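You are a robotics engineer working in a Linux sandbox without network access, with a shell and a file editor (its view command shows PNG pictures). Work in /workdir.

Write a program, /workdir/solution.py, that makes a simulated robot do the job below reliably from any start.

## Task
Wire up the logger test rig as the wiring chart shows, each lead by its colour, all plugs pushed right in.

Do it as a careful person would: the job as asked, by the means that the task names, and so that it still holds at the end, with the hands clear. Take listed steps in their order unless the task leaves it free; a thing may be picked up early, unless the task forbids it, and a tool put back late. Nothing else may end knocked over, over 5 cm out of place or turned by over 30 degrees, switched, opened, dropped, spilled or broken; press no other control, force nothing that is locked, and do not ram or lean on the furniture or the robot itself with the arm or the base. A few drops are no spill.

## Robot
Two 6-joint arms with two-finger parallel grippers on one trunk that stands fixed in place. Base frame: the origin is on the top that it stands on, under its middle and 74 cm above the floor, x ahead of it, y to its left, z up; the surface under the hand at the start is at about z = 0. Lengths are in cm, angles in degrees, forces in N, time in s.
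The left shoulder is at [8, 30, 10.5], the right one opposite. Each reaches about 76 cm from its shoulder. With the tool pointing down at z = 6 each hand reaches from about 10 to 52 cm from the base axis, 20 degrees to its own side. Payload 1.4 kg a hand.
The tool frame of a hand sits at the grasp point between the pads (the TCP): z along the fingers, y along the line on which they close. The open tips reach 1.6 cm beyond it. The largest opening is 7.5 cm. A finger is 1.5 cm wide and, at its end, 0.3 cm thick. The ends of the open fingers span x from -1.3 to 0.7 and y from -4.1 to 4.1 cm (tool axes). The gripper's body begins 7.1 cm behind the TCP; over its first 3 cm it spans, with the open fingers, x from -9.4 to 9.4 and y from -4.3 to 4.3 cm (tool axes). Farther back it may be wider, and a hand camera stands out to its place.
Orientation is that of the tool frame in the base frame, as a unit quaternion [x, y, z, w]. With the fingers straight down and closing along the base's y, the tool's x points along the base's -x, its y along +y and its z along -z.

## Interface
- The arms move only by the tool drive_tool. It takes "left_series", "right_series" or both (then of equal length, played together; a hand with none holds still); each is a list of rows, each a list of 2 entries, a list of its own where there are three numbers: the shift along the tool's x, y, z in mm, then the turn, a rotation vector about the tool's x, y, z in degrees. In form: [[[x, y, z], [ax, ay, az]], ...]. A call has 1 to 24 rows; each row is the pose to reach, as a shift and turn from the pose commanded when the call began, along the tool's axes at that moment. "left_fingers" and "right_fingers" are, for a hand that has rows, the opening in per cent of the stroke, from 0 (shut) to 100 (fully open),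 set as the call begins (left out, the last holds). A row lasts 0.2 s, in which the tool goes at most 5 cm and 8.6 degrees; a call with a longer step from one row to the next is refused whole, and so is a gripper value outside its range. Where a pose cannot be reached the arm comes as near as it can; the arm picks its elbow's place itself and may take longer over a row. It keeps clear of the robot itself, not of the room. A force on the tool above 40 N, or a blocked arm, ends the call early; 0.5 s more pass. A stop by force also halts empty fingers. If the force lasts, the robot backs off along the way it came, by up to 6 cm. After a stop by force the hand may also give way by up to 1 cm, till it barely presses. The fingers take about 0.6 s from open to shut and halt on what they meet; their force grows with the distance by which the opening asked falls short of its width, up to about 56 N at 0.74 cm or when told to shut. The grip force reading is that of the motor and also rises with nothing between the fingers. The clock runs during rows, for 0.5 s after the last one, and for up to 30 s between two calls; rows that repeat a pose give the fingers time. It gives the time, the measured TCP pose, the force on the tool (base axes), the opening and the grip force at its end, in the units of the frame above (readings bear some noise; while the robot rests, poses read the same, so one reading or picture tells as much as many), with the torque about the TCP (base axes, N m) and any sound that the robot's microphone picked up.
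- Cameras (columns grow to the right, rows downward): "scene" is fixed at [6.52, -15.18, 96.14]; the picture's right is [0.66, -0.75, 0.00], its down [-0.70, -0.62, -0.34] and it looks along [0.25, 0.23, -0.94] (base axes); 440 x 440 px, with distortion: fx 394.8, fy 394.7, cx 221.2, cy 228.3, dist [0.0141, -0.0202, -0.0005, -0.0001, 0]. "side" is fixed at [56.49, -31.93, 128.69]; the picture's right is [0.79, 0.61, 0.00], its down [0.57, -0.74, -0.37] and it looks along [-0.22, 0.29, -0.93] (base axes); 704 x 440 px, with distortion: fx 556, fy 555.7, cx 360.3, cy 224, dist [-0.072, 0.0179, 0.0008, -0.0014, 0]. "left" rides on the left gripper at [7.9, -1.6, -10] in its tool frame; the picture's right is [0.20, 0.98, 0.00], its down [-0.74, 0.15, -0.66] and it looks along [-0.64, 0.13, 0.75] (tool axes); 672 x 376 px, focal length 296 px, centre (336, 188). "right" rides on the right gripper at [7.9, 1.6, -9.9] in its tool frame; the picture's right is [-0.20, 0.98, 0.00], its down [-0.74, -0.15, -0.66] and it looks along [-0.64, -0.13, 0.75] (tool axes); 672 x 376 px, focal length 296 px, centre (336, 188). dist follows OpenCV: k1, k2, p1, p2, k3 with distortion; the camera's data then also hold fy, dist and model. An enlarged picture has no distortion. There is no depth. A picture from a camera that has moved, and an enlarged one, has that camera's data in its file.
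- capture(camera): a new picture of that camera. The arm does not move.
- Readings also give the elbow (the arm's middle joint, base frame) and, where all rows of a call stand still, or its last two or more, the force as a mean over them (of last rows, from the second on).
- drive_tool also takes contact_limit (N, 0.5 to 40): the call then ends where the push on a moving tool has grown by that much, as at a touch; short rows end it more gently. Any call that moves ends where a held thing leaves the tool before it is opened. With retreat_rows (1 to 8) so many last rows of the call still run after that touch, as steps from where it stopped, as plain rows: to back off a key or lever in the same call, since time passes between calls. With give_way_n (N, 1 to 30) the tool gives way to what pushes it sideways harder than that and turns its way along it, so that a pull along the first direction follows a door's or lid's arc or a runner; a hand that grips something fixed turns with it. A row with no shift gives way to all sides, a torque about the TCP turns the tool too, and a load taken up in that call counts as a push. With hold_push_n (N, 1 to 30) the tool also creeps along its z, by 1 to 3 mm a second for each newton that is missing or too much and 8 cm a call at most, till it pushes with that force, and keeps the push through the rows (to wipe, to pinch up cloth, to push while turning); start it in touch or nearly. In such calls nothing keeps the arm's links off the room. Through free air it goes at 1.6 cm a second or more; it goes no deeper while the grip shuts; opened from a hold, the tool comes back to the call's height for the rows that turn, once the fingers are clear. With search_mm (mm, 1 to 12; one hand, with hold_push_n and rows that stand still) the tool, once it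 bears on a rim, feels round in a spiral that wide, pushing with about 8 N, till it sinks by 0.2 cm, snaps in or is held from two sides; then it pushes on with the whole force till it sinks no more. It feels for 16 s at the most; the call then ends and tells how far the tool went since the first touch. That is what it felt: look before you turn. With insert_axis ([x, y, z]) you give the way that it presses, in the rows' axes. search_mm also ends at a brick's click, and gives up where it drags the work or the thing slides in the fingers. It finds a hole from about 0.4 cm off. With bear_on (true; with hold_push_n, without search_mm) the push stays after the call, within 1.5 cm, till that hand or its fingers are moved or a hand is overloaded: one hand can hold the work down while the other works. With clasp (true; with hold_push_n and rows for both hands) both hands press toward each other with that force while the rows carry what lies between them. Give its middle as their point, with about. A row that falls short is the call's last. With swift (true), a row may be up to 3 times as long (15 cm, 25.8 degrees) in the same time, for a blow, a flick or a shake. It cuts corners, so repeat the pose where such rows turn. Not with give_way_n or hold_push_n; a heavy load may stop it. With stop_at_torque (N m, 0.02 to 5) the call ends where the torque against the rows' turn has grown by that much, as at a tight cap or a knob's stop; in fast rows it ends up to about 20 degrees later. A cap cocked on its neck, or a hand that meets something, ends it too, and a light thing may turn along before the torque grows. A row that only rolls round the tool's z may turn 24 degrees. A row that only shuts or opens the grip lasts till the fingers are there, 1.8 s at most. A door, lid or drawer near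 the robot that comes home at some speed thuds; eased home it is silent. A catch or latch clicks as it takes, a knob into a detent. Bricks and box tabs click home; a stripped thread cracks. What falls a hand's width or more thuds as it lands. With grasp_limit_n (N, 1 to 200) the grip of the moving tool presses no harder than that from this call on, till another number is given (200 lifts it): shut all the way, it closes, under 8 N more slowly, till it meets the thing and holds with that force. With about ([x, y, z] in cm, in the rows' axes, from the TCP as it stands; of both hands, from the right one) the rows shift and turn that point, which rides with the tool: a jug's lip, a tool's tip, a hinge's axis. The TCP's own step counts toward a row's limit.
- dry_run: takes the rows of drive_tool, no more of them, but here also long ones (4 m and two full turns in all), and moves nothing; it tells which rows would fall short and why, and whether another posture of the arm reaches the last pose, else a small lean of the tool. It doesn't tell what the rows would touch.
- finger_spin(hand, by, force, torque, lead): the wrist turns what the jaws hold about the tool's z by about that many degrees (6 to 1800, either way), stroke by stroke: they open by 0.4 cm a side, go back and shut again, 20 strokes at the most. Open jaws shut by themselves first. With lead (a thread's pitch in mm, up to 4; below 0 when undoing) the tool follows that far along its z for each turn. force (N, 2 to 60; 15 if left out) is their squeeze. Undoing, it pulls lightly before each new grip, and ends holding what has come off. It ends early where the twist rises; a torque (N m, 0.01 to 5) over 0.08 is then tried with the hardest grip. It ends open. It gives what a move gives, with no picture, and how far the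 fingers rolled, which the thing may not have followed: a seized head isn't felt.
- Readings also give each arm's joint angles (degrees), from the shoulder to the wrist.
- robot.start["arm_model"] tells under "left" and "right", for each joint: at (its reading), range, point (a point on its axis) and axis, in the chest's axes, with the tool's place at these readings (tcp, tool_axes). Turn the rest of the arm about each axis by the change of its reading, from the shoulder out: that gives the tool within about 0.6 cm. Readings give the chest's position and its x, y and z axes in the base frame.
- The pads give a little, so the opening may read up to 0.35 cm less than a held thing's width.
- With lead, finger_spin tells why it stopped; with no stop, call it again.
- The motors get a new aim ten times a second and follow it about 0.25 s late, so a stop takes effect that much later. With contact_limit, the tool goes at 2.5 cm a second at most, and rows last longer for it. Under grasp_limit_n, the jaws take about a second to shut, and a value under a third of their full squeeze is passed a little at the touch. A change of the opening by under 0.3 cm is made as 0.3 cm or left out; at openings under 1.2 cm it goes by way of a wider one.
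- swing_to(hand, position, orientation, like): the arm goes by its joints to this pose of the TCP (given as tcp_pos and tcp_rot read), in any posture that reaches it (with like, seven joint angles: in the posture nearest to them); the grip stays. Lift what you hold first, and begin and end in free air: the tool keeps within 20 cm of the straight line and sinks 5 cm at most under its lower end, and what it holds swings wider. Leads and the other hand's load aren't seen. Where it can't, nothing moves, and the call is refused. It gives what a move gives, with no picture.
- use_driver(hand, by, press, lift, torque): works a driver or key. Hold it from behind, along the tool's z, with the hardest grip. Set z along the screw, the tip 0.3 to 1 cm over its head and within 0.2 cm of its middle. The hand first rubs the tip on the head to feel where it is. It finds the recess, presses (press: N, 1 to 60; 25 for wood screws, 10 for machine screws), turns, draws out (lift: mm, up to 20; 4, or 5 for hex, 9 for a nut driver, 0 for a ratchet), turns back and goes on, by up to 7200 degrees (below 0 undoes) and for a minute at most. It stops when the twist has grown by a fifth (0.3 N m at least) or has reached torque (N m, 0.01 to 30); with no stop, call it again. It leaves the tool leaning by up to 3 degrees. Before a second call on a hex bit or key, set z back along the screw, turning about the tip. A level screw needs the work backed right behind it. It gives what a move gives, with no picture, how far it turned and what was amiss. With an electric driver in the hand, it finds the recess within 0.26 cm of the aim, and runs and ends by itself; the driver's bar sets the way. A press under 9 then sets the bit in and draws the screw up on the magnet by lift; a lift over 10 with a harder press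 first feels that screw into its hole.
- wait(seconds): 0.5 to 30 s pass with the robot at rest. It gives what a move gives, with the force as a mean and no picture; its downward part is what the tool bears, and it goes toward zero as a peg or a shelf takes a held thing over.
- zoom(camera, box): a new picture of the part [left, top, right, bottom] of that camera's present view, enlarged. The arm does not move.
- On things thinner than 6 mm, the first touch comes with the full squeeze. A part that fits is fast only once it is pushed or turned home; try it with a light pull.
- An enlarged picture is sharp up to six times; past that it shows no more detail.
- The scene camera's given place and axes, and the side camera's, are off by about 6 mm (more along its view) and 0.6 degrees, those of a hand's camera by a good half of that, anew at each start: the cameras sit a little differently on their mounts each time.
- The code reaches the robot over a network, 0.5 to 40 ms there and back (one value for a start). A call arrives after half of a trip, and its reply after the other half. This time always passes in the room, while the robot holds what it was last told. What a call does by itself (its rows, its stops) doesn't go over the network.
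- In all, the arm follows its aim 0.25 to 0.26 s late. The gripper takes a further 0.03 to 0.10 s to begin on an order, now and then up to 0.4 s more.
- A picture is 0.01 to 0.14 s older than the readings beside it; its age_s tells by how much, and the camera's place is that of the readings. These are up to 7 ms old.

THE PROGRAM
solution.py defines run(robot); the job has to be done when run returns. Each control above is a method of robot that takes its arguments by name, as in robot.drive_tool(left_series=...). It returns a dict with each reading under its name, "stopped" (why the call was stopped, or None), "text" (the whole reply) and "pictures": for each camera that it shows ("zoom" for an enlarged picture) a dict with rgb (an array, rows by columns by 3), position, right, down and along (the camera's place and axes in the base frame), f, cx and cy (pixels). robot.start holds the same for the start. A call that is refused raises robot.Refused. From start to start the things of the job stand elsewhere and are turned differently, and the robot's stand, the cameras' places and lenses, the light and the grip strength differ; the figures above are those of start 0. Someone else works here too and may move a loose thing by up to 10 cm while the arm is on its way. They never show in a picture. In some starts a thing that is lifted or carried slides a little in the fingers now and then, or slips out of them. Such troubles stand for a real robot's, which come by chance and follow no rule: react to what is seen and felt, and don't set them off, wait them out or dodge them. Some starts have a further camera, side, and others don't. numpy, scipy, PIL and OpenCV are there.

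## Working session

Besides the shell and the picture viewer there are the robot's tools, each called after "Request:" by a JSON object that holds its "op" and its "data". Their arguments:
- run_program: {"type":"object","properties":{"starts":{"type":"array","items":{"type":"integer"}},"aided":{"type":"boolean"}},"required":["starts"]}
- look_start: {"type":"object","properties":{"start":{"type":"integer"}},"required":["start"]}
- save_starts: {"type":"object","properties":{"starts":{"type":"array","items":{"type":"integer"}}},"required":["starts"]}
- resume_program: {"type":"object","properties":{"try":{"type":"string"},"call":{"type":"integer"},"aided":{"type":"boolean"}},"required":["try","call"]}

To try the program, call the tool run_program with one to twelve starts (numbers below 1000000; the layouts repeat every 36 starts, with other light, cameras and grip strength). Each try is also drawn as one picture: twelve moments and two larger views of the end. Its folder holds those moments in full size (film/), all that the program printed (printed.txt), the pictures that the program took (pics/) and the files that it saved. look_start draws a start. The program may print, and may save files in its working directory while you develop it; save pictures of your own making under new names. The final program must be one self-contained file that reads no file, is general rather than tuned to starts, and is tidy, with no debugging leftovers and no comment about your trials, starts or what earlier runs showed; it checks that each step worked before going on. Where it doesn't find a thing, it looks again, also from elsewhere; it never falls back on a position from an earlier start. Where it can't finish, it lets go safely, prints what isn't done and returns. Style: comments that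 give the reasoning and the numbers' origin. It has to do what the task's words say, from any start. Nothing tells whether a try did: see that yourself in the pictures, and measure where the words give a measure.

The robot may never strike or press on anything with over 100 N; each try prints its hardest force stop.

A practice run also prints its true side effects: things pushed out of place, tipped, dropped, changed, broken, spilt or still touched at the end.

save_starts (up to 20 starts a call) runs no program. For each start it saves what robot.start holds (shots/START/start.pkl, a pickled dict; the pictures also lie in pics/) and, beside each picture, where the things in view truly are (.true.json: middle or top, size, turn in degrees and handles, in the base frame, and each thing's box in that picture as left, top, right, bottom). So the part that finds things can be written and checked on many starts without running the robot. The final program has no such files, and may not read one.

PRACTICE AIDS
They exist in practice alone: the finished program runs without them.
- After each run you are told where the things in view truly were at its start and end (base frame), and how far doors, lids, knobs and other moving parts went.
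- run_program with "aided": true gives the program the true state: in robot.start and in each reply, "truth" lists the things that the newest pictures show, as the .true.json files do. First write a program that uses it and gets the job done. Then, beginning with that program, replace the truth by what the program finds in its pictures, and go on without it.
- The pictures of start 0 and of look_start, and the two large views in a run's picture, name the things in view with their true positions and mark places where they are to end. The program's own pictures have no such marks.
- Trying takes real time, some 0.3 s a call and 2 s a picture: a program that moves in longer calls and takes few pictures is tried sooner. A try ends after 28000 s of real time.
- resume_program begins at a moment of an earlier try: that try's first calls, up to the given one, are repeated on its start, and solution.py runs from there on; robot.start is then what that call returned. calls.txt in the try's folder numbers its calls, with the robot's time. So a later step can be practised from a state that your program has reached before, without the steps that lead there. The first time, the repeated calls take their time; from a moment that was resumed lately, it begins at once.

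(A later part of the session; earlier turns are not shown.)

```bash
cd /workdir/dev; cat p4_see.py
```

```text
# ---------------------------------------------------------------------------------------------
# Seeing leads and plugs
# ---------------------------------------------------------------------------------------------

# A plug's frame: x along the pin, origin in the front face of its six-sided body, which lies on a
# flat at roll 0. Behind the body a cone narrows to the cable.
BODY_LENGTH, BODY_CORNER, BODY_FLAT = 2.55, 0.693, 0.6
CONE_LENGTH, CONE_WIDE, CONE_NARROW = 0.89, 0.40, 0.28
PIN_LENGTH, PIN_RADIUS, CABLE_RADIUS = 1.35, 0.17, 0.2
SEATED = 1.27       # depth of the pin's tip when the plug's body meets the socket

# A finger in the tool's frame, from its tip to its root, as (z, x of its front edge, thickness).
# Its pad is flat and its rear edge straight. Measured in pictures from the other hand's camera.
FINGER = np.array([[1.57, -0.45, 0.3], [0, -1.9, 0.65], [-2, -3.7, 1.1], [-4, -5.9, 1.9],
                   [-5.3, -9.4, 2.5], [-8, -9.4, 2.8]])
FINGER_REAR = 0.75

# Each paint as a stretch in the plane of log(red / green) and log(blue / green), from its glossy to
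# its matt look. The bench's wood is the origin, which takes out the camera's colour cast.
PAINTS = {'wood': ((0.0, 0.05), (0.05, -0.15)), 'grey': ((-0.06, 0.24), (-0.28, 0.38)),
          'red': ((0.35, 0.27), (1.4, 0.0)), 'orange': ((0.24, -0.1), (0.62, -1.4)),
          'yellow': ((-0.06, -0.45), (0.0, -2.0)), 'green': ((-0.6, -0.05), (-1.4, -0.5)),
          'blue': ((-0.5, 0.68), (-1.0, 1.2))}


def bench_points(view, height, step=1):
    """Where the rays through the picture's pixels meet a level plane."""
    rows, columns = view.rgb.shape[:2]
    rays = view.rays(np.stack(np.meshgrid(np.arange(0, columns, step), np.arange(0, rows, step)), axis=-1))
    return view.T[:3, 3] + rays * ((height - view.T[2, 3]) / np.minimum(rays[..., 2:], -1e-3))


def outline(view, shapes, margin=0):
    """Mask of convex shapes, each given by points in the rig's frame, grown by `margin` pixels."""
    mask = np.zeros(view.rgb.shape[:2], np.uint8)
    for points in shapes:
        hull = cv2.convexHull(np.clip(view.project(points), -1e5, 1e5).astype(np.float32))
        cv2.fillConvexPoly(mask, np.round(hull * 16).astype(np.int32), 1, shift=4)
    return cv2.dilate(mask, np.ones((2 * margin + 1,) * 2)) > 0


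def finger_shapes(tool, opening):
    """Both fingers as convex pieces."""
    cuts = [[[x, y + opening / 2, z] for x in (front, FINGER_REAR) for y in (0, thickness)]
            for z, front, thickness in FINGER]
    return [apply(tool, np.array(a + b) * [1, side, 1]) for a, b in zip(cuts, cuts[1:]) for side in (1, -1)]


def behind_fingers(view, points):
    """Whether a finger is in the way from the camera to each point."""
    camera = view.arm.camera_on_tool
    local = apply(camera @ inv(view.T), points)
    rays = camera[:3, 3] - local
    x, y, z = (local[:, None] + rays[:, None] * np.arange(0.005, 0.6, 0.005)[:, None]).transpose(2, 0, 1)
    depth, front, thickness = FINGER[::-1].T
    within = (z < depth[-1]) & (x < FINGER_REAR) & (x > np.interp(z, depth, front))
    beside = np.abs(y) - view.opening / 2
    return (within & (beside > 0) & (beside < np.interp(z, depth, thickness))).any(axis=1)


def blind(view):
    """The part of a picture in which the hand, the rig or a plug in it hides the bench."""
    shapes = finger_shapes(view.T @ inv(view.arm.camera_on_tool), view.opening)
    # The rig goes in as short lengths, since parts of it may lie behind the camera.
    (front, right, _), (back, left, top) = RIG_BOX + [[-0.5, -0.5, 0], [0, 0.5, 0]]
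    cuts = np.linspace(right, left, 15)
    lengths = [np.array(list(itertools.product((front, back), ends, (0, top)))) for ends in zip(cuts, cuts[1:])]
    lengths += [shape for socket in view.filled for shape in plug_shapes(in_socket(socket))[:2]]
    shapes += [corners for corners in lengths if apply(inv(view.T), corners)[:, 2].min() > 0.5]
    return outline(view, shapes, int(view.f / 130))


def wood_colour(view):
    """Mean look of the bench before the rig, or None if the picture shows too little of it."""
    points = bench_points(view, 0, 4)
    bare = (np.abs(points[..., :2] - [-13, 5]) < [13, 33]).all(axis=-1) & ~blind(view)[::4, ::4]
    return np.median(view.rgb[::4, ::4][bare], axis=0) if bare.mean() > 0.1 else None


def paint_shares(rgb, wood):
    """For each lead's colour, and for the wood, how surely each pixel shows it (0 to 1)."""
    logs = np.log(cv2.GaussianBlur(rgb.astype(np.float32), (0, 0), 0.7) / np.float32(wood) + 0.03)
    chroma = (logs[..., 0] - logs[..., 1]) + 1j * (logs[..., 2] - logs[..., 1])
    weights = {}
    for name, (glossy, matt) in PAINTS.items():
        glossy, run = complex(*glossy), complex(*matt) - complex(*glossy)
        distance = np.abs(chroma - glossy - run * np.clip(((chroma - glossy) / run).real, 0, 1))
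        weights[name] = np.exp(-distance / 0.04)
    # Below a third of the wood's brightness, a weak tint is grain or stray light on something black.
    light = logs.mean(axis=-1)
    weights['grey'] += np.exp(-np.maximum(light + 1.25, 0) / 0.06 - np.maximum(np.abs(chroma) - 0.35, 0) / 0.04)
    total = sum(weights.values()) + 1e-30
    shares = {name: weight / total for name, weight in weights.items()}
    grey = shares.pop('grey')
    # White in the shade and black in a gleam are both about as bright as the wood.
    shares['white'] = grey * np.clip((light + 0.65) / 0.3, 0, 1)
    shares['black'] = grey * np.clip((0.35 - light) / 0.3, 0, 1)
    return shares


def plug_shapes(T, cable=1.0):
    """A plug's body, its cone, the start of its cable and its pin, as convex pieces."""
    angles = np.radians(np.arange(6) * 60)
    ring = np.c_[np.zeros(6), np.cos(angles), np.sin(angles)]
    end = BODY_LENGTH + CONE_LENGTH
    pieces = [((0, BODY_CORNER), (BODY_LENGTH, BODY_CORNER)), ((BODY_LENGTH, CONE_WIDE), (end, CONE_NARROW)),
              ((end, CABLE_RADIUS), (end + cable, CABLE_RADIUS)), ((0, PIN_RADIUS), (-PIN_LENGTH, PIN_RADIUS))]
    return [apply(T, np.vstack([ring * radius - [back, 0, 0] for back, radius in piece])) for piece in pieces]


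def lying(middle, yaw):
    """Pose of a plug that lies flat on the bench."""
    return pose([middle[0], middle[1], BODY_FLAT], rot([0, 0, yaw])) @ pose([BODY_LENGTH / 2, 0, 0])


def mouth(socket):
    return np.array([0, SOCKETS[socket], SOCKET_Z])


def in_socket(socket, depth=SEATED):
    """Pose of a plug with the tip of its pin this deep in a socket."""
    return pose(mouth(socket) + [depth - PIN_LENGTH, 0, 0])


def middle_of(plug):
    return apply(plug, [-BODY_LENGTH / 2, 0, 0])


def apart(plug, other):
    return np.linalg.norm(middle_of(plug) - middle_of(other))


def times_at(plug, others):
    """How many of some poses are this plug's, to within its own width."""
    return sum(apart(plug, other) < 1.2 for other in others)


def match_outline(view, share, guesses, reach):
    """Slides the outline of each guessed plug over the picture, `reach` cm at most.

    The score is the share of the colour inside the outline less that in a band round it.
    Gives the best score, its guess, and the shift in pixels.
    """
    middle = middle_of(guesses[0])
    scale = view.f / apply(inv(view.T), middle)[2] / 12        # pixels to a cell; a cell is 1/12 cm
    half, slide = 42, int(reach * 12)
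    centre = view.project(middle)
    warp = np.c_[scale * np.eye(2), centre - scale * (half + slide)]
    smooth = cv2.GaussianBlur(share, (0, 0), scale / 2) if scale > 1.5 else share
    patch = cv2.warpAffine(smooth, warp, (2 * (half + slide) + 1,) * 2, flags=cv2.INTER_LINEAR | cv2.WARP_INVERSE_MAP)
    best = (-1, None, None)
    for guess in guesses:
        body, tail = np.zeros((2, 2 * half + 1, 2 * half + 1), np.uint8)
        for mask, points in zip((body, tail, tail), plug_shapes(guess)):
            hull = cv2.convexHull(((view.project(points) - centre) / scale + half).astype(np.float32))
            cv2.fillConvexPoly(mask, np.round(hull * 16).astype(np.int32), 1, shift=4)
        inside = body | tail
        band = cv2.dilate(body, np.ones((9, 9))) & ~cv2.dilate(inside, np.ones((3, 3))) & 1
        tail &= ~body
        pattern = 0.8 * body / max(body.sum(), 1) + 0.2 * tail / max(tail.sum(), 1) - band / max(band.sum(), 1)
        _, score, _, at = cv2.minMaxLoc(cv2.matchTemplate(patch, pattern.astype(np.float32), cv2.TM_CCORR))
        if score > best[0]:
            best = (score, guess, (np.array(at) - slide) * scale)
    return best


def thickness_of(mask):
    return cv2.distanceTransform(mask.astype(np.uint8), cv2.DIST_L2, 5)


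def spot_plugs(view, colours, least=0.55):
    """Plugs of these colours that lie on the bench: [(score, colour, pose)], the best first."""
    points = bench_points(view, BODY_FLAT)
    per_cm = view.f / apply(inv(view.T), points)[..., 2]
    distance = np.linalg.norm(points - view.T[:3, 3], axis=-1)
    # Left out: far or grazing parts of the view, and whatever is over 4 cm wide, like circuit boards.
    bulky = thickness_of((view.shares['wood'] < 0.5) & ~view.blind) > 2 * per_cm
    usable = (distance < min(50, 3 * view.T[2, 3])) & (thickness_of(~bulky) > 2.5 * per_cm)
    if {'black', 'white'} & set(colours):
        rivals = sorted({*colours, 'black', 'white'})       # a black plug gleams, so these two compete
    else:
        rivals = colours
    found = []
    for colour in rivals:
        share = np.where(view.blind, 0, view.shares[colour]).astype(np.float32)
        thickness = usable * thickness_of(share > 0.5) / per_cm     # a plug is thrice as thick as a cable
        for _ in range(8):
            at = np.unravel_index(thickness.argmax(), thickness.shape)
            if thickness[at] < 0.3:
                break
            seed, yaws = points[at], np.arange(-180, 180, 15)
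            for reach in (1.2, 0.4):
                thickness[(np.abs(points[..., 0] - seed[0]) < 1) & (np.abs(points[..., 1] - seed[1]) < 1)] = 0
                score, guess, shift = match_outline(view, share, [lying(seed, yaw) for yaw in yaws], reach)
                ray = view.rays(view.project(seed) + shift)
                seed = view.T[:3, 3] + ray * (BODY_FLAT - view.T[2, 3]) / ray[2]
                yaws = heading(guess) + np.arange(-9, 10, 3)
                if score < least - 0.15:
                    break
            if score > least:
                found.append((score, colour, lying(seed, heading(guess))))
    found.sort(key=lambda item: -item[0])
    return [item for k, item in enumerate(found)
            if item[1] in colours and all(apart(item[2], other[2]) > 1.1 for other in found[:k])]


def plug_edges(camera):
    """Points on a plug's edges that face a camera (given in the plug's frame), and the edges' directions."""
    angles = np.radians(np.arange(7) * 60)
    front = np.c_[np.zeros(7), np.cos(angles), np.sin(angles)] * BODY_CORNER
    rear = front - [BODY_LENGTH, 0, 0]
    normals = (front[:-1] + front[1:]) / 2
    facing = ((camera - normals) * normals).sum(axis=1) > 0.4
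    edges = []
    for k in range(6):
        if facing[k] or facing[k - 1]:
            edges.append((front[k], rear[k], 10))
        if facing[k] or camera[0] > 0:
            edges.append((front[k], front[k + 1], 5))
        if facing[k] or camera[0] < -BODY_LENGTH:
            edges.append((rear[k], rear[k + 1], 5))
    across = np.cross([1, 0, 0], camera)
    across /= np.linalg.norm(across)
    for side in (across, -across):
        edges.append((side * CONE_WIDE - [BODY_LENGTH, 0, 0], side * CONE_NARROW - [BODY_LENGTH + CONE_LENGTH, 0, 0], 5))
        edges.append((side * PIN_RADIUS + [0.3, 0, 0], side * PIN_RADIUS + [PIN_LENGTH - PIN_RADIUS, 0, 0], 4))
    points = np.vstack([a + np.outer((np.arange(n) + 1) / (n + 1), b - a) for a, b, n in edges])
    directions = np.vstack([np.tile((b - a) / np.linalg.norm(b - a), (n, 1)) for a, b, n in edges])
    # The plug hides a point if the ray from it to the camera passes through cable, cone or body.
    rays = (camera - points) / np.linalg.norm(camera - points, axis=1, keepdims=True)
    way = points[:, None] + rays[:, None] * np.arange(0.15, 3, 0.1)[:, None]
    radius = np.interp(-way[..., 0] - BODY_LENGTH, [-BODY_LENGTH, 0, 0.01, CONE_LENGTH, CONE_LENGTH + 0.01],
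                       [0.58, 0.58, CONE_WIDE - 0.04, CONE_NARROW - 0.04, CABLE_RADIUS], left=0)
    seen = (np.hypot(way[..., 1], way[..., 2]) > radius).all(axis=1)
    return points[seen], directions[seen]


def edge_profiles(view, points, directions, reach):
    """How sharply the picture changes across each expected edge, up to `reach` pixels to either side.

    Gives the offsets in pixels, the sharpness at each, and the edges' normals in the picture.
    """
    pixels = view.project(points)
    along = view.project(points + 0.01 * directions) - pixels
    along /= np.linalg.norm(along, axis=1, keepdims=True) + 1e-9
    normals = along @ [[0, 1], [-1, 0]]
    offsets = np.arange(-reach - 0.5, reach + 1, 0.5)
    grid = (pixels[:, None, None] + offsets[:, None, None] * normals[:, None, None]
            + np.linspace(-1, 1, 5)[:, None] * view.f / 400 * along[:, None, None]).astype(np.float32)
    lines = cv2.remap(view.tones, grid.reshape(len(points), -1, 2), None, cv2.INTER_LINEAR,
                      borderMode=cv2.BORDER_REPLICATE).reshape(*grid.shape[:3], 3).mean(axis=2)
    return offsets[1:-1], np.linalg.norm(lines[:, 2:] - lines[:, :-2], axis=-1), normals


def pull_of_edges(offsets, sharpness, expected, spread):
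    """Where each edge lies, taken as the sharpness near where it is expected, and how strong it is there."""
    peaks = np.maximum(sharpness - ndimage.uniform_filter1d(sharpness, 15, axis=1), 0)
    peaks = np.minimum(peaks.max(axis=1, keepdims=True), 0.25) * peaks / (peaks.max(axis=1, keepdims=True) + 1e-6)
    weights = np.sqrt(peaks + 1e-9) * (peaks > 0.02) * np.exp(-0.5 * ((offsets - expected[:, None]) / spread) ** 2)
    total = weights.sum(axis=1) + 1e-9
    return weights @ offsets / total, total


def edge_terms(view, plug, axes, width):
    """For the edges of a plug that a view shows: how they move with the plug, and their profiles."""
    points, directions = plug_edges(apply(inv(plug), view.T[:3, 3]))
    points, directions = apply(plug, points), directions @ plug[:3, :3].T
    seen = view.inside(view.project(points), 3) & ~behind_fingers(view, points)
    if seen.sum() < 20:
        return None
    points, directions = points[seen], directions[seen]
    offsets, sharpness, normals = edge_profiles(view, points, directions, 3 * width + 4)
    motions = np.concatenate([np.broadcast_to(axes, (len(points), 3, 3)),
                              np.radians(np.cross(axes, points[:, None] - middle_of(plug)))], axis=1)
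    return np.einsum('np,npk,njk->nj', normals, view.slopes(points), motions), offsets, sharpness, width


def fit_plug(views, guess, spread, start=0.15):
    """Draws a plug's model onto the edges in some pictures.

    `spread` is the doubt in the guess, as shifts (cm) and turns (degrees) about the plug's middle;
    edges pull from `start` cm off at first. Gives the pose, and how well the edges agree (0 to 1).
    """
    middle = pose([-BODY_LENGTH / 2, 0, 0])
    prior, change, plug = np.diag(np.asarray(spread, float) ** -2), np.zeros(6), guess
    firsts = [max(start * view.f / np.linalg.norm(guess[:3, 3] - view.T[:3, 3]), 1.5) for view in views]
    for widths in np.geomspace(firsts, 1.2, 5):
        terms = [edge_terms(view, plug, guess[:3, :3].T, width) for view, width in zip(views, widths)]
        if not any(terms):
            return guess, 0.0
        step = np.zeros(6)
        for _ in range(6):
            H, g, strengths = prior, -prior @ change, []
            for J, offsets, sharpness, width in filter(None, terms):
                found, strength = pull_of_edges(offsets, sharpness, J @ step, width)
                weighted = J.T * strength / (strength + 0.3) / width ** 2
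                H, g, strengths = H + weighted @ J, g + weighted @ found, np.r_[strengths, strength]
            step = np.linalg.solve(H, g)
        change = change + step
        plug = guess @ middle @ nudge(change) @ inv(middle)
    return plug, float(np.mean(np.minimum(strengths / 1.5, 1)))


def best_fit(views, guesses, spread):
    """Fits a plug from one guess after the other, till the edges agree as they do only for the truth."""
    best = guesses[0], 0.0
    for guess in guesses:
        best = max(best, fit_plug(views, guess, spread), key=lambda fit: fit[1])
        if best[1] > 0.85:
            break
    return best


def sample(view, image, points):
    """An image's values where a view shows these points; 0 outside it."""
    pixels = view.project(points).astype(np.float32)
    return cv2.remap(image.astype(np.float32), pixels.reshape(1, -1, 2), None, cv2.INTER_LINEAR).reshape(pixels.shape[:-1])


def colour_share(view, colour, plug, backs=(0.2, BODY_LENGTH - 0.2), radius=0.4):
    """The share of a colour on what a view shows of a plug's body, or of another stretch of its axis."""
    across = np.cross(plug[:3, 0], view.T[:3, 3] - plug[:3, 3])
    axis = apply(plug, np.outer(np.linspace(*backs, 8), [-1, 0, 0]))
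    points = np.vstack([axis + across / np.linalg.norm(across) * aside for aside in (-radius, 0, radius)])
    points = points[~behind_fingers(view, points)]
    return float(sample(view, view.shares[colour], points).mean()) if len(points) else 0.0


def cable_share(view, colour, plug):
    """The same behind the plug's cone. The cable tells a plug from a spacer or a part of a circuit board."""
    return colour_share(view, colour, plug, (3.4, 4.6), 0.08)


def surroundings(view, plug):
    """The share of bare wood in a band 1 cm wide round a plug."""
    per_cm = view.f / np.linalg.norm(plug[:3, 3] - view.T[:3, 3])
    near, far = (outline(view, plug_shapes(plug), int(margin * per_cm)) for margin in (0.25, 1.0))
    band = far & ~near & ~view.blind
    return view.shares['wood'][band].mean() if band.any() else 0.0


def lying_plugs(view, colour):
    """What may be loose plugs of one colour: [(merit, pose)]. One in full view has a merit over 1.2."""
    found = []
    for score, _, guess in spot_plugs(view, [colour], 0.42):
        plug, edges = fit_plug([view], guess, [0.3, 0.3, 0.03, 10, 1, 6])
        if view.inside(view.project(apply(plug, [[-3.5, 0, 0], [0.5, 0, 0]]))).all():
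            merit = 0.5 * score + 0.7 * edges + 0.2 * surroundings(view, plug) + 0.25 * cable_share(view, colour, plug)
            found.append((merit, plug))
    return found


def distinct(sightings):
    """The best sighting of each plug, the best first."""
    ranked = sorted(sightings, key=lambda sighting: -sighting[0])
    return [(merit, plug) for k, (merit, plug) in enumerate(ranked)
            if all(apart(plug, other) > 1.1 for _, other in ranked[:k])]


def locate(views, colour, near):
    """The pose of the plug that several views show near a guess, and how well its edges agree.

    It may rest on a cable, so each sighting is tried at several heights along its ray.
    """
    fits = []
    for view in views:
        seen = [plug for _, _, plug in spot_plugs(view, [colour], 0.4) if apart(plug, near) < 2.5]
        if not seen:
            continue
        flat, camera = min(seen, key=lambda plug: apart(plug, near)), view.T[:3, 3]
        fits.append(fit_plug(views, flat, [0.3, 0.3, 0.03, 10, 1, 6]))
        if fits[-1][1] > 0.8:
            break
        ray = (camera - middle_of(flat)) / (camera[2] - BODY_FLAT)
        raised = [pose(middle_of(flat) + ray * height, rot([0, 0, heading(flat) + turn]) @ rot([0, pitch, 0]))
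                  @ pose([BODY_LENGTH / 2, 0, 0]) for height in np.arange(0.2, 5, 0.3)
                  for pitch in (-30, -15, 0, 15, 30, 45) for turn in (-12, 0, 12)]
        raised.sort(key=lambda plug: -sum(colour_share(other, colour, plug) for other in views))
        plug, edges = best_fit(views, raised[:6], [0.3, 0.3, 0.3, 30, 10, 8])
        fits.append((plug, edges - 0.05))       # with more freedom anything fits a little better
    return max(fits, key=lambda fit: fit[1], default=(near, 0.0))


def cable_points(views, plug):
    """Points on the leads round a loose plug, and the colour of each.

    A point counts if two views show the same colour there and none shows bare bench. The plug itself
    is left out; it hides what lies before and behind it, as the hand and the rig do.
    """
    level = np.arange(-11, 11, 0.2)
    points = np.stack(np.meshgrid(level, level, np.arange(0.2, 7.5, 0.2)), -1).reshape(-1, 3) + middle_of(plug) * [1, 1, 0]
    votes = np.zeros((len(points), len(CHART)), np.int8)
    for view in views:
        per_cm = view.f / np.linalg.norm(plug[:3, 3] - view.T[:3, 3])
        known = ~view.blind & ~outline(view, plug_shapes(plug, 0), int(0.15 * per_cm))
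        bare = known & (thickness_of(view.shares['wood'] > 0.4) > 0.1 * per_cm)
        labels = np.select([bare, known & (view.shares['wood'] < 0.4)],
                           [-2, np.argmax([view.shares[colour] for colour in CHART], axis=0)], -1)
        pixels = np.round(view.project(points)).astype(int)
        seen = np.full(len(points), -1)
        inside = view.inside(pixels)
        seen[inside] = labels[pixels[inside, 1], pixels[inside, 0]]
        votes += seen[:, None] == np.arange(len(CHART))
        points, votes = points[seen > -2], votes[seen > -2]
    solid = votes.max(axis=1) > 1
    return points[solid], np.array(list(CHART))[votes[solid].argmax(axis=1)]
```

```bash
cd /workdir/dev; cat p5_grip.py rec.py; cat L.py nt.sh sm.sh mk.sh
```

```text
# ---------------------------------------------------------------------------------------------
# Ways to hold a plug
# ---------------------------------------------------------------------------------------------

OPENING = 2.6       # leaves 0.6 beside the plug, and as much beside a neighbour that lies 3 cm off
HELD_WIDTHS = 0.93, 1.3     # the fingers read 1.06 across the flats of a plug's body, 1.22 across its corners
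PERCH = 1.5         # this far above a grip, the fingertips are just over the plug's top


def grip_pose(plug, tilt=35, back=1.75, turn=0, roll=0):
    """The tool's pose with the fingertips' low corner `back` behind the front of the plug's body.

    At a tilt of 35 degrees the fingers' front edges stand nearly upright, so they stay clear of the
    rig when the plug is home. The corner goes 0.5 below the plug's axis, 0.1 above the bench.
    """
    pitch = -np.degrees(np.arcsin(plug[2, 0]))
    frame = pose(apply(plug, [-back, 0, 0]),
                 rot([0, 0, heading(plug)]) @ rot([0, pitch, 0]) @ rot([0, 0, turn]) @ rot([roll, 0, 0]))
    corner = apply(frame, [0, 0, BODY_FLAT * abs(np.sin(np.radians(roll))) - 0.5])
    axes = frame[:3, :3] @ tool_axes(0, tilt)
    return pose(corner - axes @ [FINGER_REAR, 0, FINGER[0, 0]], axes)


def on_cable(plug, bend, back):
    """The pose of a straight plug and cable that agree with a bent one at `back` behind the body's front.

    The cable leaves the cone in an arc of `bend` degrees per cm.
    """
    free = max(back - BODY_LENGTH - CONE_LENGTH, 0)
    half = pose(rotation=rot([0, 0, bend * free / 2]))
    chord = free * np.sinc(bend * free / 360)
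    flat = lying(middle_of(plug), heading(plug))
    return flat @ pose([free - back, 0, 0]) @ half @ pose([-chord, 0, 0]) @ half @ pose([back, 0, 0])


def above_bench(tool):
    """The same pose, raised if need be till the fingertips' low corner is 0.1 above the bench."""
    corners = apply(tool, [[x, y, FINGER[0, 0]] for x in (FINGER[0, 1], FINGER_REAR) for y in (-BODY_FLAT, BODY_FLAT)])
    return shifted(tool, [0, 0, max(0.1 - corners[:, 2].min(), 0)])


def pinched(held, opening):
    """A plug's pose in the tool's frame once the pads have centred it, lined it up and rolled it."""
    along = held[:3, 0] * [1, 0, 1] / np.hypot(held[0, 0], held[2, 0])
    axes = np.c_[along, [0, 1, 0], np.cross(along, [0, 1, 0])] @ rot([30 * (opening < 1.14), 0, 0])
    return pose(middle_of(held) * [1, 0, 1], axes) @ pose([BODY_LENGTH / 2, 0, 0])


def tool_for(held, plug, roll=0):
    """The tool's pose that lays a held plug along a pose's x axis; the hand is rolled by `roll`."""
    across = held[1, :3]
    return plug @ pose(rotation=rot([roll - np.degrees(np.arctan2(across[2], across[1])), 0, 0])) @ inv(held)


@functools.cache
def hand_points(opening):
    """Points on the fingers, on the gripper's body and on the camera, in the tool's frame."""
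    depth, front, thickness = FINGER[::-1].T
    points = [[x, side * (opening / 2 + y), z] for z in np.linspace(depth[0], depth[-1], 20)
              for x in np.linspace(np.interp(z, depth, front), FINGER_REAR, 7)
              for y in (0, np.interp(z, depth, thickness)) for side in (1, -1)]
    points += itertools.product(np.linspace(-9.4, FINGER_REAR, 7), (-4.3, 0, 4.3), (-7.1, -10))
    points += itertools.product((6.5, 9.4), (-3.5, 3.5), (-9, -11))
    return np.array(points)


def rig_distance(points):
    outside = np.maximum(RIG_BOX[0] - points, points - RIG_BOX[1])
    outside[:, 2] = points[:, 2] - RIG_BOX[1, 2]
    return outside.max(axis=1)


def clearance(tools, opening, filled=()):
    """Least distance of the hand, in any of these poses, to the rig, the plugs in it and the bench.

    The fingertips are meant to come down to the bench, and do not count there.
    """
    local = hand_points(opening)
    points = np.vstack([apply(tool, local) for tool in tools])
    least = min(rig_distance(points).min(), points[np.tile(local[:, 2] < -1, len(tools)), 2].min() - 0.5)
    for socket in filled:
        offsets = points - mouth(socket)
        offsets[:, 0] -= np.clip(offsets[:, 0], -BODY_LENGTH - CONE_LENGTH + BODY_FLAT, 0)
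        least = min(least, np.linalg.norm(offsets, axis=1).min() - BODY_FLAT)
    return least


def keeps_off_rig(tools, points):
    """Whether points that ride with the tool stay clear of the rig's base plate, or at least come no nearer."""
    gaps = [rig_distance(apply(tool, points)).min() for tool in tools]
    return min(gaps) > min(0.8, gaps[0] - 0.1)


def socket_roll(arm, held, socket):
    """The least roll of the hand about the pin with which the arm reaches a socket; else None."""
    rolls = (roll for roll in (0, -12, 12, -24, 24)
             if all(arm.reaches(tool_for(held, in_socket(socket, depth), roll)) for depth in (2.5, -2)))
    return next(rolls, None)


def serves(arm, socket):
    """Whether an arm reaches a socket with a plug in the usual grip."""
    return socket_roll(arm, inv(grip_pose(pose())), socket) is not None


class Grip(collections.namedtuple('Grip', 'kind cost tilt back turn roll opening')):
    def on(self, plug, bend=0):
        if self.kind == 'cable':
            plug = on_cable(plug, bend, self.back)
        return above_bench(grip_pose(plug, self.tilt, self.back, self.turn, self.roll))


def grips(kind, cost, tilts, backs, turns, rolls, openings):
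    """All mixes of these values; each comes with its drawback, in cm of pushing a cable aside.

    A turned hand has to open wider. Between close neighbours it opens less, and has to aim better.
    """
    turns, rolls = ({side * angle: drawback for angle, drawback in angles.items() for side in (1, -1)}
                    for angles in (turns, rolls))
    mixes = itertools.product(*(choices.items() for choices in (tilts, backs, turns, rolls, openings)))
    return [Grip(kind, cost + sum(drawbacks), tilt, back, turn, roll, opening + 2 * abs(np.sin(np.radians(turn))))
            for (tilt, back, turn, roll, opening), drawbacks in (zip(*mix) for mix in mixes)]


# With the first kind a plug can go straight into its socket. The others only serve to move it to a
# better place: by its body from other sides, or by its cable where it lies under other things.
GRIPS = (grips('plugging', 0, {35: 0, 42: 0.1}, {1.8: 0, 2.1: 0.1}, {0: 0, 15: 0.25},
               {0: 0, 8: 0.1, 16: 0.3}, {OPENING: 0, 2.05: 0.15})
         + grips('body', 1.5, {20: 0, 35: 0, 0: 0.1}, {1.2: 0, 2.2: 0}, {0: 0, 20: 0.1, 180: 0.4},
                 {0: 0, 14: 0.1, 28: 0.3}, {OPENING: 0, 2.05: 0.15})
         + grips('cable', 1.6, {20: 0, 35: 0, 0: 0.1}, {4: 0, 5: 0.1, 6.2: 0.2, 7.5: 0.4}, {0: 0, 22: 0.1, 45: 0.3},
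                 {0: 0, 12: 0.1, 24: 0.3}, {2.05: 0, 1.4: 0.15}))


class Clutter:
    """The leads round a loose plug, and how much they are in the hand's way.

    They are stiff, and cling to the fingers, so one that is brushed may be dragged down onto the plug.
    """

    def __init__(self, views, plug, colour, filled):
        points, colours = cable_points(views, plug)
        # The plug's own cable is traced as the arc that keeps closest to low points of its colour.
        low = (colours == colour) & (points[:, 2] < plug[2, 3] + 1)
        arcs = {bend: np.array([apply(on_cable(plug, bend, back), [-back, 0, 0])[:2] for back in np.arange(2, 9, 0.25)])
                for bend in range(-20, 21, 2)}
        tree = KDTree(points[low, :2])
        self.bend = min(arcs, key=lambda bend: np.minimum(tree.query(arcs[bend])[0], 0.7).mean() + 0.002 * abs(bend))
        own = low & (KDTree(arcs[self.bend]).query(points[:, :2])[0] < 0.9)
        # Close to the rig the views tell nothing, but there the leads run straight out of their plugs.
        stubs = [mouth(socket) - [back, 0, 0] for socket in filled for back in np.arange(3.4, 5, 0.1)]
        self.points = np.vstack([points[~own], *stubs, np.full((4, 3), 99.0)])
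        # Nothing gives way low down, nor just behind a plug in its socket.
        self.weights = np.maximum(np.interp(self.points[:, 2], [0.5, 2, 4], [4, 2, 1]),
                                  np.interp(self.points[:, 0], [-6.5, -4], [1, 3]))
        self.tree, self.filled = KDTree(self.points), filled

    def depths(self, tool, opening):
        """How deep each point reaches into the fingers and the gap between them: from any side, and from theirs."""
        x, y, z = apply(inv(tool), self.points).T
        depth, front, thickness = FINGER[::-1].T
        sideways = opening / 2 + np.interp(z, depth, thickness) - np.abs(y)
        inside = np.min([sideways, x - np.interp(z, depth, front), FINGER_REAR - x, depth[-1] - z], axis=0)
        return inside + CABLE_RADIUS, np.sign(y) * (sideways + CABLE_RADIUS)

    def intrusion(self, tool, opening):
        """How much the leads are in the fingers' way. Three stray points do not count."""
        return max(np.partition(self.depths(tool, opening)[0] * self.weights, -4)[-4], 0)

    def part(self, tools, opening):
        """Follows the fingers through some poses as they push the leads aside.

        A hand that left toward a lead that leans on it would take that lead along.
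        """
        for tool in tools:
            inside, sideways = self.depths(tool, opening)
            self.points = self.points + np.outer(sideways * (inside > 0), tool[:3, 1])

    def nearness(self, points):
        """By how much the nearest lead comes within 1.2 cm of some points."""
        return max(1.2 - self.tree.query(points, [4])[0].min(), 0)

    def way_out(self, arm, tool, opening, leading, drags=((0, 0),)):
        """The poses of the way up from a pose that brushes least; None if there is none.

        `leading` are the points, in the tool's frame, that must not catch a lead. The way may begin with
        a drag along the bench (back, aside). It rises 7.5 cm, which takes the fingertips over all leads.
        """
        ahead = np.cross(tool[:3, 1], [0, 0, 1])
        across, options = np.cross([0, 0, 1], ahead), []
        for (back, aside), lean, drift in itertools.product(drags, (0.6, 0, 1.1), (0, 0.45, -0.45)):
            drag, rise = aside * across - back * ahead, drift * across - lean * ahead + [0, 0, 1]
            way = [shifted(tool, drag + rise * up) for up in np.linspace(0, 7.5, 11)]
            cost = (0.5 * max(self.intrusion(T, opening) for T in [shifted(tool, drag / 2), *way[:8:2]])
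                    + 2 * self.nearness(np.vstack([apply(T, leading) for T in way[1:]]))
                    + 0.05 * (back + 2 * abs(aside) + abs(lean - 0.6) + abs(drift)))
            options.append((cost, way))
        for cost, way in sorted(options, key=lambda option: option[0]):
            if (clearance(way, opening, self.filled) > 0.1 and keeps_off_rig([tool, *way], leading)
                    and arm.reaches(way[0]) and arm.reaches(way[-1])):
                note('way', float(cost), way[0][:3, 3] - tool[:3, 3], (way[-1][:3, 3] - way[0][:3, 3]) / 7.5)
                return way
        return None


# ---------------------------------------------------------------------------------------------
# Which plug next
# ---------------------------------------------------------------------------------------------

# How a lead runs back from a socket, as (x, share of the way toward its other end): in an arch, or
# in a tight loop if its plugs have changed sides. Both were traced in pictures.
ARCH = np.array([(0, 0), (-5.5, 0.01), (-8, 0.09), (-11, 0.26), (-14, 0.4), (-15.3, 0.5)])
LOOP = np.array([(0, 0), (-5, 0.02), (-6.5, 0.16), (-8, 0.38), (-9, 0.56), (-11, 0.62), (-12.5, 0.5)])

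Site = collections.namedtuple('Site', 'colour x y yaw')         # a loose plug
Leg = collections.namedtuple('Leg', 'socket end looped')        # half a lead; its other end is at y = end


@functools.lru_cache(100000)
def hindrance(site, leg):
    """How much a leg is in the way of the fingers, which take up 3.3 cm to either side at its height.

    At the rig's foot it counts thrice, since it cannot be pushed aside there.
    """
    shape, y = LOOP if leg.looped else ARCH, SOCKETS[leg.socket]
    corners = shape[:, 0] + 1j * (y + shape[:, 1] * (leg.end - y))
    line = np.interp(np.linspace(0, len(shape) - 1, 40), np.arange(len(shape)), corners)
    fingers = site.x + 1j * site.y - np.exp(1j * np.radians(site.yaw)) * np.array([0, 1.5, 3, 4.5])
    return max(3.3 - np.abs(fingers[:, None] - line).min(), 0) ** 2 * np.interp(site.x, [-5, -2], [0.5, 1.5])


def outcomes(sites, legs):
    """Each plug that could go in next, as (trouble to expect, its site, its socket, the sites and legs after it)."""
    filled = {leg.socket for leg in legs}
    for site in sites:
        partners = [other for other in sites if other.colour == site.colour and other != site]
        for socket in set(CHART[site.colour]) - filled:
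            y, other_y = SOCKETS[socket], SOCKETS[OTHER_END[socket]]
            cost, left = sum(hindrance(site, leg) for leg in legs), sites - {site, *partners}
            if partners:
                # The other plug stays and turns outward till the two are 17 cm apart; then it is dragged.
                # If they end under 7 cm apart, it comes along toward the rig instead.
                # It should not be pushed or passed over, nor be left on the wrong side of this one, and few
                # leads should hang half wired at a time.
                _, x, end, _ = partners[0]
                side = np.sign(end - site.y)
                spread = side * (end - y)
                cost += (0.3 * max(spread - 17, 0) + max(2.5 - spread, 0) + 2 * (side * (other_y - y) < 0)
                         + 0.4 * sum(OTHER_END[other] not in filled for other in filled))
                end, yaw = y + side * np.clip(spread, -17, 17), side * np.clip(4 * (spread - 4) - 3 * (site.x + 4), 0, 70)
                x = min(x - site.x * np.interp(spread, [3, 8], [0.7, 0.08]), max(x, -1.4))
                yield cost, site, socket, (left | {Site(site.colour, x, end, yaw)}, legs | {Leg(socket, end, False)})
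            else:
                looped = (site.y - other_y) * (y - other_y) < 0
                others = {leg for leg in legs if leg.socket != OTHER_END[socket]}
                wired = {Leg(socket, other_y, looped), Leg(OTHER_END[socket], y, looped)}
                yield cost, site, socket, (left, frozenset(others | wired))


def next_move(sites, legs):
    """For each lead the best plug and socket to go on with: [(site, socket)], the best lead first.

    Leads that are in cover loose plugs, so the order matters. A beam search plays the rest through.
    """
    def outlook(item):
        (sites, legs), cost = item
        return cost + sum(hindrance(site, leg) for site in sites for leg in legs)

    totals = []
    for cost, site, socket, state in outcomes(frozenset(sites), frozenset(legs)):
        beam = {state: cost}
        for _ in range(len(sites) - 1):
            grown = {}
            for state, paid in beam.items():
                for cost, _, _, after in outcomes(*state):
                    grown[after] = min(paid + cost, grown.get(after, np.inf))
            beam = dict(sorted(grown.items(), key=outlook)[:12])
        totals.append((min(beam.values()), site, socket))
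    return [(site, socket) for _, site, socket in sorted(totals)]


# ---- development only: records every call
np.set_printoptions(precision=2,suppress=True,linewidth=170)
_NOTES=[]; _LINES=[]
def note(*a,view=None,plug=None):
    n=len(_REC.log); _LINES.append('%d '%n+' '.join('%.2f'%x if isinstance(x,float) else str(x) for x in a))
    open('notes.txt','a').write(_LINES[-1]+'\n')
    for v in ([] if view is None else view if isinstance(view,list) else [view]): _NOTES.append((v.n,a[0],v.T,plug))
class _Rec:
    def __init__(s, robot):
        s._r, s.start, s.Refused, s.log, s.views = robot, robot.start, robot.Refused, [], []
    def __getattr__(s, name):
        def call(**kw):
            try:
                r = getattr(s._r, name)(**kw)
            except s.Refused as e:
                s.log.append((name, kw, 'refused: %s' % e)); raise
            q=dict(r); q['pictures']={c:dict(p,rgb=cv2.imencode('.png',np.ascontiguousarray(p['rgb']))[1]) for c,p in r.get('pictures',{}).items()}
            s.log.append((name, kw, q))
            return r
        return call
_run = run
_VS={}; _vinit=View.__init__
def _v(self,picture,arm):
    _vinit(self,picture,arm); self.n=len(_REC.log); _VS[len(_REC.log)]=dict(T=self.T,hand=arm.name,wood=arm.wood,errors=arm.errors,lash=arm.lash,joints=arm.joints,opening=arm.opening,filled=set(arm.filled))
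View.__init__=_v
def run(robot):
    import pickle, traceback
    rec = _Rec(robot)
    globals()['_REC'] = rec
    try:
        _run(rec)
    except Exception:
        print(traceback.format_exc()[-900:])
    finally:
        import resource; note('memory',resource.getrusage(resource.RUSAGE_SELF).ru_maxrss//1000,'cpu',resource.getrusage(resource.RUSAGE_SELF).ru_utime)
        pickle.dump(dict(start=robot.start, log=rec.log, notes=_NOTES, views=_VS), open('log.pkl', 'wb'))
        open('notes.txt','w').write('\n'.join(_LINES)+'\n')
# dev: loads a run; R.view(n) gives the View of call n
import pickle,sys,time,types,glob
exec(''.join(open(f).read() for f in('p1_base.py','p2_arm.py','p3_rig.py','p4_see.py','p5_grip.py')))
np.set_printoptions(precision=2,suppress=True,linewidth=170)
from mont import mont
class Run:
    def __init__(s,name):
        s.dir=sorted(glob.glob(f'../runs/{name}'))[-1]; s.D=pickle.load(open(s.dir+'/log.pkl','rb')); s.rb=types.SimpleNamespace(start=s.D['start']); s.notes=s.D['notes']; s.calls=sorted(k for k in s.D['views'] if k)
    def view(s,n):
        d=s.D['views'][n]; a=Arm(s.rb,d['hand'],d.get('filled',set())); a.errors,a.lash,a.joints,a.opening,a.wood=d['errors'],d['lash'],d['joints'],d['opening'],d['wood']
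        p=list(s.D['log'][n-1][2]['pictures'].values())[0]; return View(dict(p,rgb=cv2.imdecode(p['rgb'],1)),a)
    def picture(s,n,dots=True):
        v=s.view(n); im=v.rgb[...,::-1].copy()
        for m,tag,T,p in s.notes:
            if m==n and p is not None and dots:
                for u in v.project(apply(p,plug_edges(apply(inv(p),T[:3,3]))[0]),T): cv2.circle(im,(int(u[0]*16),int(u[1]*16)),22,(255,0,255),-1,cv2.LINE_AA,4)
        return im
BGR=dict(red=(0,0,255),black=(0,0,0),blue=(255,0,0),yellow=(0,255,255),green=(0,200,0),orange=(0,128,255),white=(255,255,255),wood=(110,130,140))
def paint(v):
    im=sum(v.shares[c][...,None]*np.array(b) for c,b in BGR.items()); im[v.blind]=im[v.blind]*.5+(100,0,100); return np.clip(im,0,255).astype(np.uint8)
if __name__=='__main__':
    R=Run(sys.argv[1]); a=sys.argv[4]
    if ':' in a: lo,hi=map(int,a.split(':')); N=[n for n in R.calls if lo<=n<=hi]
    elif a[0].isalpha(): N=[n for n,t,_,_ in R.notes if t==a]
    else: N=[min(R.calls,key=lambda c:abs(c-int(x))) for x in a.split(',')]
    if len(sys.argv)>5: N=N[slice(*[int(x) if x else None for x in sys.argv[5].split(':')])]
    mont([R.picture(n) for n in N],int(sys.argv[2]),'v/a.png',float(sys.argv[3]),N)
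#!/bin/bash
# nt.sh RUN [grep pattern]
grep -E "${2:-TROUBLE|order|round|plan|aside|lag|study}" ../runs/$1/notes.txt | sed -e 's/  */ /g; s/\[ /[/g; s/ \]/]/g' | cut -c1-${3:-120}
#!/bin/bash
# sm.sh RUN: short summary of each start
for d in ../runs/$1_start*; do echo "== $(basename $d) $(tail -1 $d/printed.txt | cut -c1-150)"; 
awk '/ plan /{ if ($(NF-1)>2.0 || $0 !~ /plugging/) print; next } / TROUBLE | aside /{print; next} / round /{if ($3!=14) print; next} / lag /{ if ($3>1.5) print; next } / tap /{ t++; if (t>1) extra++; next } / closed /{t=0} / push .*snap/{s++} / push .*stopped/{print} / push \(9, 18/{print} / inspect /{ if ($6>0.55 && $5<1.25) print} END {print "extra taps", extra+0, "snaps", s}' $d/notes.txt | sed -e 's/  */ /g; s/\[ /[/g; s/ \]/]/g' | cut -c1-110 | head -${2:-25}; done
#!/bin/bash
cd /workdir/dev; ./build.sh p1_base.py p2_arm.py p3_rig.py p4_see.py p5_grip.py p6_job.py rec.py; python3 -m pyflakes ../solution.py 2>/dev/null; python3 -c "import ast;ast.parse(open('/workdir/solution.py').read())"
```

```bash
cd /workdir/dev; sed -n 155,175p p2_arm.py; ./nt.sh 029_start43 "white|round" 190 | head -70
```

```text
        T, J = self.jacobian(joints)
        force = self.base[0, :3] * push
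        moment = np.cross(apply(inv(self.base), point) - T[:3, 3], force)
        return np.degrees((np.degrees(J[:3].T @ force) + J[3:].T @ moment) / 100 / self.STIFFNESS)

    # -- senses and motion

    def look(self, within=1.0):
        """A whole picture. The landmarks in it refine the arm's errors and tell the first joint's play."""
        view = View(self.robot.capture(camera=self.name)['pictures'][self.name], self)
        if self.calibration.add(view, within):
            self.lash = float(np.clip(self.lash + view.play[0], -2 * self.LASH, 2 * self.LASH))
        return view

    def zoom(self, point, width):
        """An enlarged picture that is `width` cm wide at the point."""
        camera = self.tool @ self.camera_on_tool
        size = np.array(self.lens.rgb.shape[1::-1])
        half = size / 2 * np.clip(width * self.lens.f / np.linalg.norm(point - camera[:3, 3]) / size[0], 1 / 6, 1)
        middle = np.clip(self.lens.project(point, camera), half, size - half)
        box = [int(v) for v in np.r_[middle - half, middle + half]]
31 places {'red': [[-13.0, 12.0], [-12.0, 16.0]], 'black': [[-4.0, -1.0], [-5.0, -5.0]], 'blue': [[-14.0, 24.0], [-14.0, 20.0]], 'yellow': [[-5.0, 4.0], [-6.0, 8.0]], 'green': [[-13.0, -23.0
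196 find white [(1.53, [-4.2, -19.0]), (1.5, [-4.0, -23.0]), (1.17, [-2.7, -52.4]), (1.12, [-3.2, -56.5])]
208 study white [-5.4 -19.04 0.58] 1.83 0.02 0.90 1.00
248 find white [(1.5, [-4.0, -23.0]), (1.17, [-4.5, -53.4]), (1.12, [-3.0, -51.6]), (1.06, [-2.8, -46.4])]
632 find white [(1.33, [-4.5, -53.5]), (1.16, [-2.9, -51.7]), (1.05, [-2.2, -42.1]), (1.02, [-2.8, -46.4])]
644 study white [-4.81 -53.76 2.54] -29.25 -0.56 0.35 0.05
644 TROUBLE white the plug was not where it had been seen
647 find white [(1.02, [6.1, -49.2]), (1.01, [-2.9, -50.7]), (0.97, [-9.9, -39.7]), (0.92, [11.9, -62.2])]
650 find white [(1.1, [-4.5, -48.5]), (1.03, [-2.3, -47.2]), (1.02, [6.1, -49.2]), (1.0, [-9.9, -40.4])]
662 study white [-4.62 -48.72 2.55] -34.97 -0.62 0.37 0.18
662 TROUBLE white the plug was not where it had been seen
665 find white [(1.0, [6.1, -47.4]), (0.92, [6.0, -61.0]), (0.89, [-9.5, -40.4]), (0.89, [-2.9, -45.5])]
668 find white [(1.0, [6.1, -47.4]), (1.0, [-2.6, -47.3]), (1.0, [-2.9, -40.7]), (0.97, [-3.2, -56.7])]
671 find white [(1.05, [6.2, -55.6]), (1.02, [23.1, -47.3]), (1.0, [6.1, -47.4]), (1.0, [-2.6, -47.3])]
683 study white [6.05 -59.19 0.69] -87.05 0.00 0.40 0.99
683 TROUBLE white the plug was not where it had been seen
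686 find white [(1.02, [12.9, -67.1]), (0.98, [-10.2, -46.8]), (0.94, [6.0, -61.2]), (0.92, [11.0, -62.0])]
689 find white [(1.03, [-4.5, -53.5]), (1.02, [12.9, -67.1]), (1.0, [-3.3, -45.9]), (0.98, [-10.2, -46.8])]
692 find white [(1.1, [6.6, -53.8]), (1.03, [-4.5, -53.5]), (1.02, [12.9, -67.1]), (1.0, [-3.3, -45.9])]
704 study white [6.42 -55.11 0.6] 83.38 0.00 0.00 0.99
704 TROUBLE white the plug was not where it had been seen
707 find white [(1.0, [-10.2, -46.8]), (0.99, [11.9, -66.2]), (0.98, [6.4, -61.1]), (0.91, [11.1, -62.3])]
710 find white [(1.19, [-10.0, -40.4]), (1.01, [-3.2, -46.0]), (1.0, [-10.2, -46.8]), (0.99, [11.9, -66.2])]
722 study white [-10.07 -40.24 1.27] 93.64 0.03 0.40 0.72
722 TROUBLE white the plug was not where it had been seen
725 find white [(1.14, [-2.3, -52.2]), (1.05, [6.3, -47.6]), (1.03, [-2.1, -46.9]), (0.93, [-2.8, -56.5])]
728 find white [(1.19, [-2.8, -57.1]), (1.14, [-2.3, -52.2]), (1.11, [-2.0, -42.1]), (1.05, [6.3, -47.6])]
740 study white [-3.38 -56.03 0.6] -61.61 -0.04 0.00 0.28
740 TROUBLE white the plug was not where it had been seen
743 find white [(1.05, [6.2, -48.9]), (0.92, [5.9, -61.6]), (0.92, [11.7, -62.2]), (0.88, [-2.7, -45.3])]
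746 find white [(1.07, [-2.4, -47.2]), (1.05, [6.2, -48.9]), (1.03, [-2.3, -52.4]), (1.02, [-3.0, -45.9])]
749 find white [(1.13, [6.4, -59.1]), (1.07, [6.2, -78.3]), (1.07, [-2.4, -47.2]), (1.05, [23.1, -47.5])]
761 study white [6.12 -59.66 0.57] -87.92 0.02 0.40 0.99
761 TROUBLE white the plug was not where it had been seen
764 find white [(1.08, [-10.2, -53.6]), (1.02, [-10.2, -49.4]), (1.01, [6.0, -47.9]), (0.78, [6.1, -61.1])]
767 find white [(1.08, [-10.2, -53.6]), (1.02, [-10.2, -49.4]), (1.02, [-10.1, -40.2]), (1.01, [6.0, -47.9])]
770 find white [(1.08, [-10.2, -53.6]), (1.03, [6.1, -79.6]), (1.03, [6.1, -81.2]), (1.02, [-10.2, -49.4])]
782 study white [-10.41 -52.58 1.73] -104.25 0.38 0.36 1.00
782 TROUBLE white the plug was not where it had been seen
1168 round 11
1189 find white [(1.04, [-1.9, -51.9]), (1.01, [6.1, -51.8]), (0.9, [-9.7, -39.7]), (0.84, [10.4, -56.3])]
1192 find white [(1.12, [-2.4, -52.3]), (1.04, [-2.2, -47.2]), (1.01, [6.1, -51.8]), (0.99, [-9.3, -40.7])]
1204 study white [-2.88 -51.14 0.61] -68.78 0.01 0.00 0.57
1204 TROUBLE white the plug was not where it had been seen
1207 find white [(1.03, [6.4, -47.2]), (0.91, [-2.8, -45.4]), (0.88, [11.8, -62.6]), (0.84, [-9.9, -39.8])]
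1210 find white [(1.03, [6.4, -47.2]), (1.0, [-2.8, -40.6]), (0.99, [-3.1, -45.8]), (0.95, [-2.4, -41.9])]
1213 find white [(1.06, [23.5, -47.3]), (1.03, [6.4, -47.2]), (1.0, [-2.8, -40.6]), (0.99, [-3.1, -45.8])]
1225 study white [22.95 -48.56 0.63] 91.91 -0.02 0.28 1.00
1225 TROUBLE white the plug was not where it had been seen
1228 find white [(0.96, [-4.5, -53.5]), (0.93, [-3.0, -45.7]), (0.84, [-3.1, -51.2]), (0.81, [12.3, -63.2])]
1231 find white [(1.03, [-2.7, -42.2]), (0.99, [-3.2, -46.4]), (0.96, [-4.5, -53.5]), (0.84, [-3.1, -51.2])]
1234 find white [(1.03, [-2.7, -42.2]), (0.99, [-3.2, -46.4]), (0.96, [18.1, -22.7]), (0.96, [-4.5, -53.5])]
1246 study white [-3.08 -40.96 0.6] -73.73 0.01 0.00 0.32
1246 TROUBLE white the plug was not where it had been seen
1249 find white [(1.0, [-2.9, -45.8]), (0.95, [-10.0, -40.1]), (0.81, [-3.0, -51.1]), (0.78, [-3.2, -56.4])]
1252 find white [(1.07, [-2.9, -46.6]), (0.95, [-10.0, -40.1]), (0.9, [-2.9, -51.8]), (0.89, [-2.2, -42.2])]
1255 find white [(1.07, [-2.9, -46.6]), (1.03, [23.5, -47.9]), (1.03, [6.2, -50.7]), (0.95, [-10.0, -40.1])]
1267 study white [-3.5 -45.42 0.59] -62.77 0.01 0.00 0.16
1267 TROUBLE white the plug was not where it had been seen
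1270 find white [(1.01, [-4.6, -53.5]), (0.86, [25.6, -23.5]), (0.79, [6.3, -61.7]), (0.79, [-4.5, -43.6])]
1273 find white [(1.01, [-4.6, -53.5]), (0.98, [-3.0, -40.7]), (0.93, [-4.6, -43.3]), (0.86, [25.6, -23.5])]
1276 find white [(1.05, [7.9, -47.5]), (1.01, [-4.6, -53.5]), (0.98, [-3.0, -40.7]), (0.93, [-4.6, -43.3])]
1288 study white [9.12 -47.59 0.61] 177.46 0.01 0.00 1.00
1288 TROUBLE white the plug was not where it had been seen
1291 find white [(1.06, [-10.1, -46.4]), (0.99, [23.3, -21.3]), (0.85, [-3.5, -56.0]), (0.85, [11.6, -62.7])]
1294 find white [(1.06, [-10.1, -46.4]), (0.99, [-3.2, -40.8]), (0.99, [23.3, -21.3]), (0.96, [-3.8, -49.0])]
1297 find white [(1.06, [-10.1, -46.4]), (1.02, [12.9, -66.4]), (0.99, [-3.2, -40.8]), (0.99, [23.3, -21.3])]
1309 study white [-10.17 -47.71 0.6] 88.81 -0.01 0.00 0.97
1309 TROUBLE white the plug was not where it had been seen
1312 find white [(0.98, [6.2, -50.2]), (0.92, [-9.4, -40.4]), (0.86, [-2.8, -50.8]), (0.8, [-2.1, -46.4])]
```

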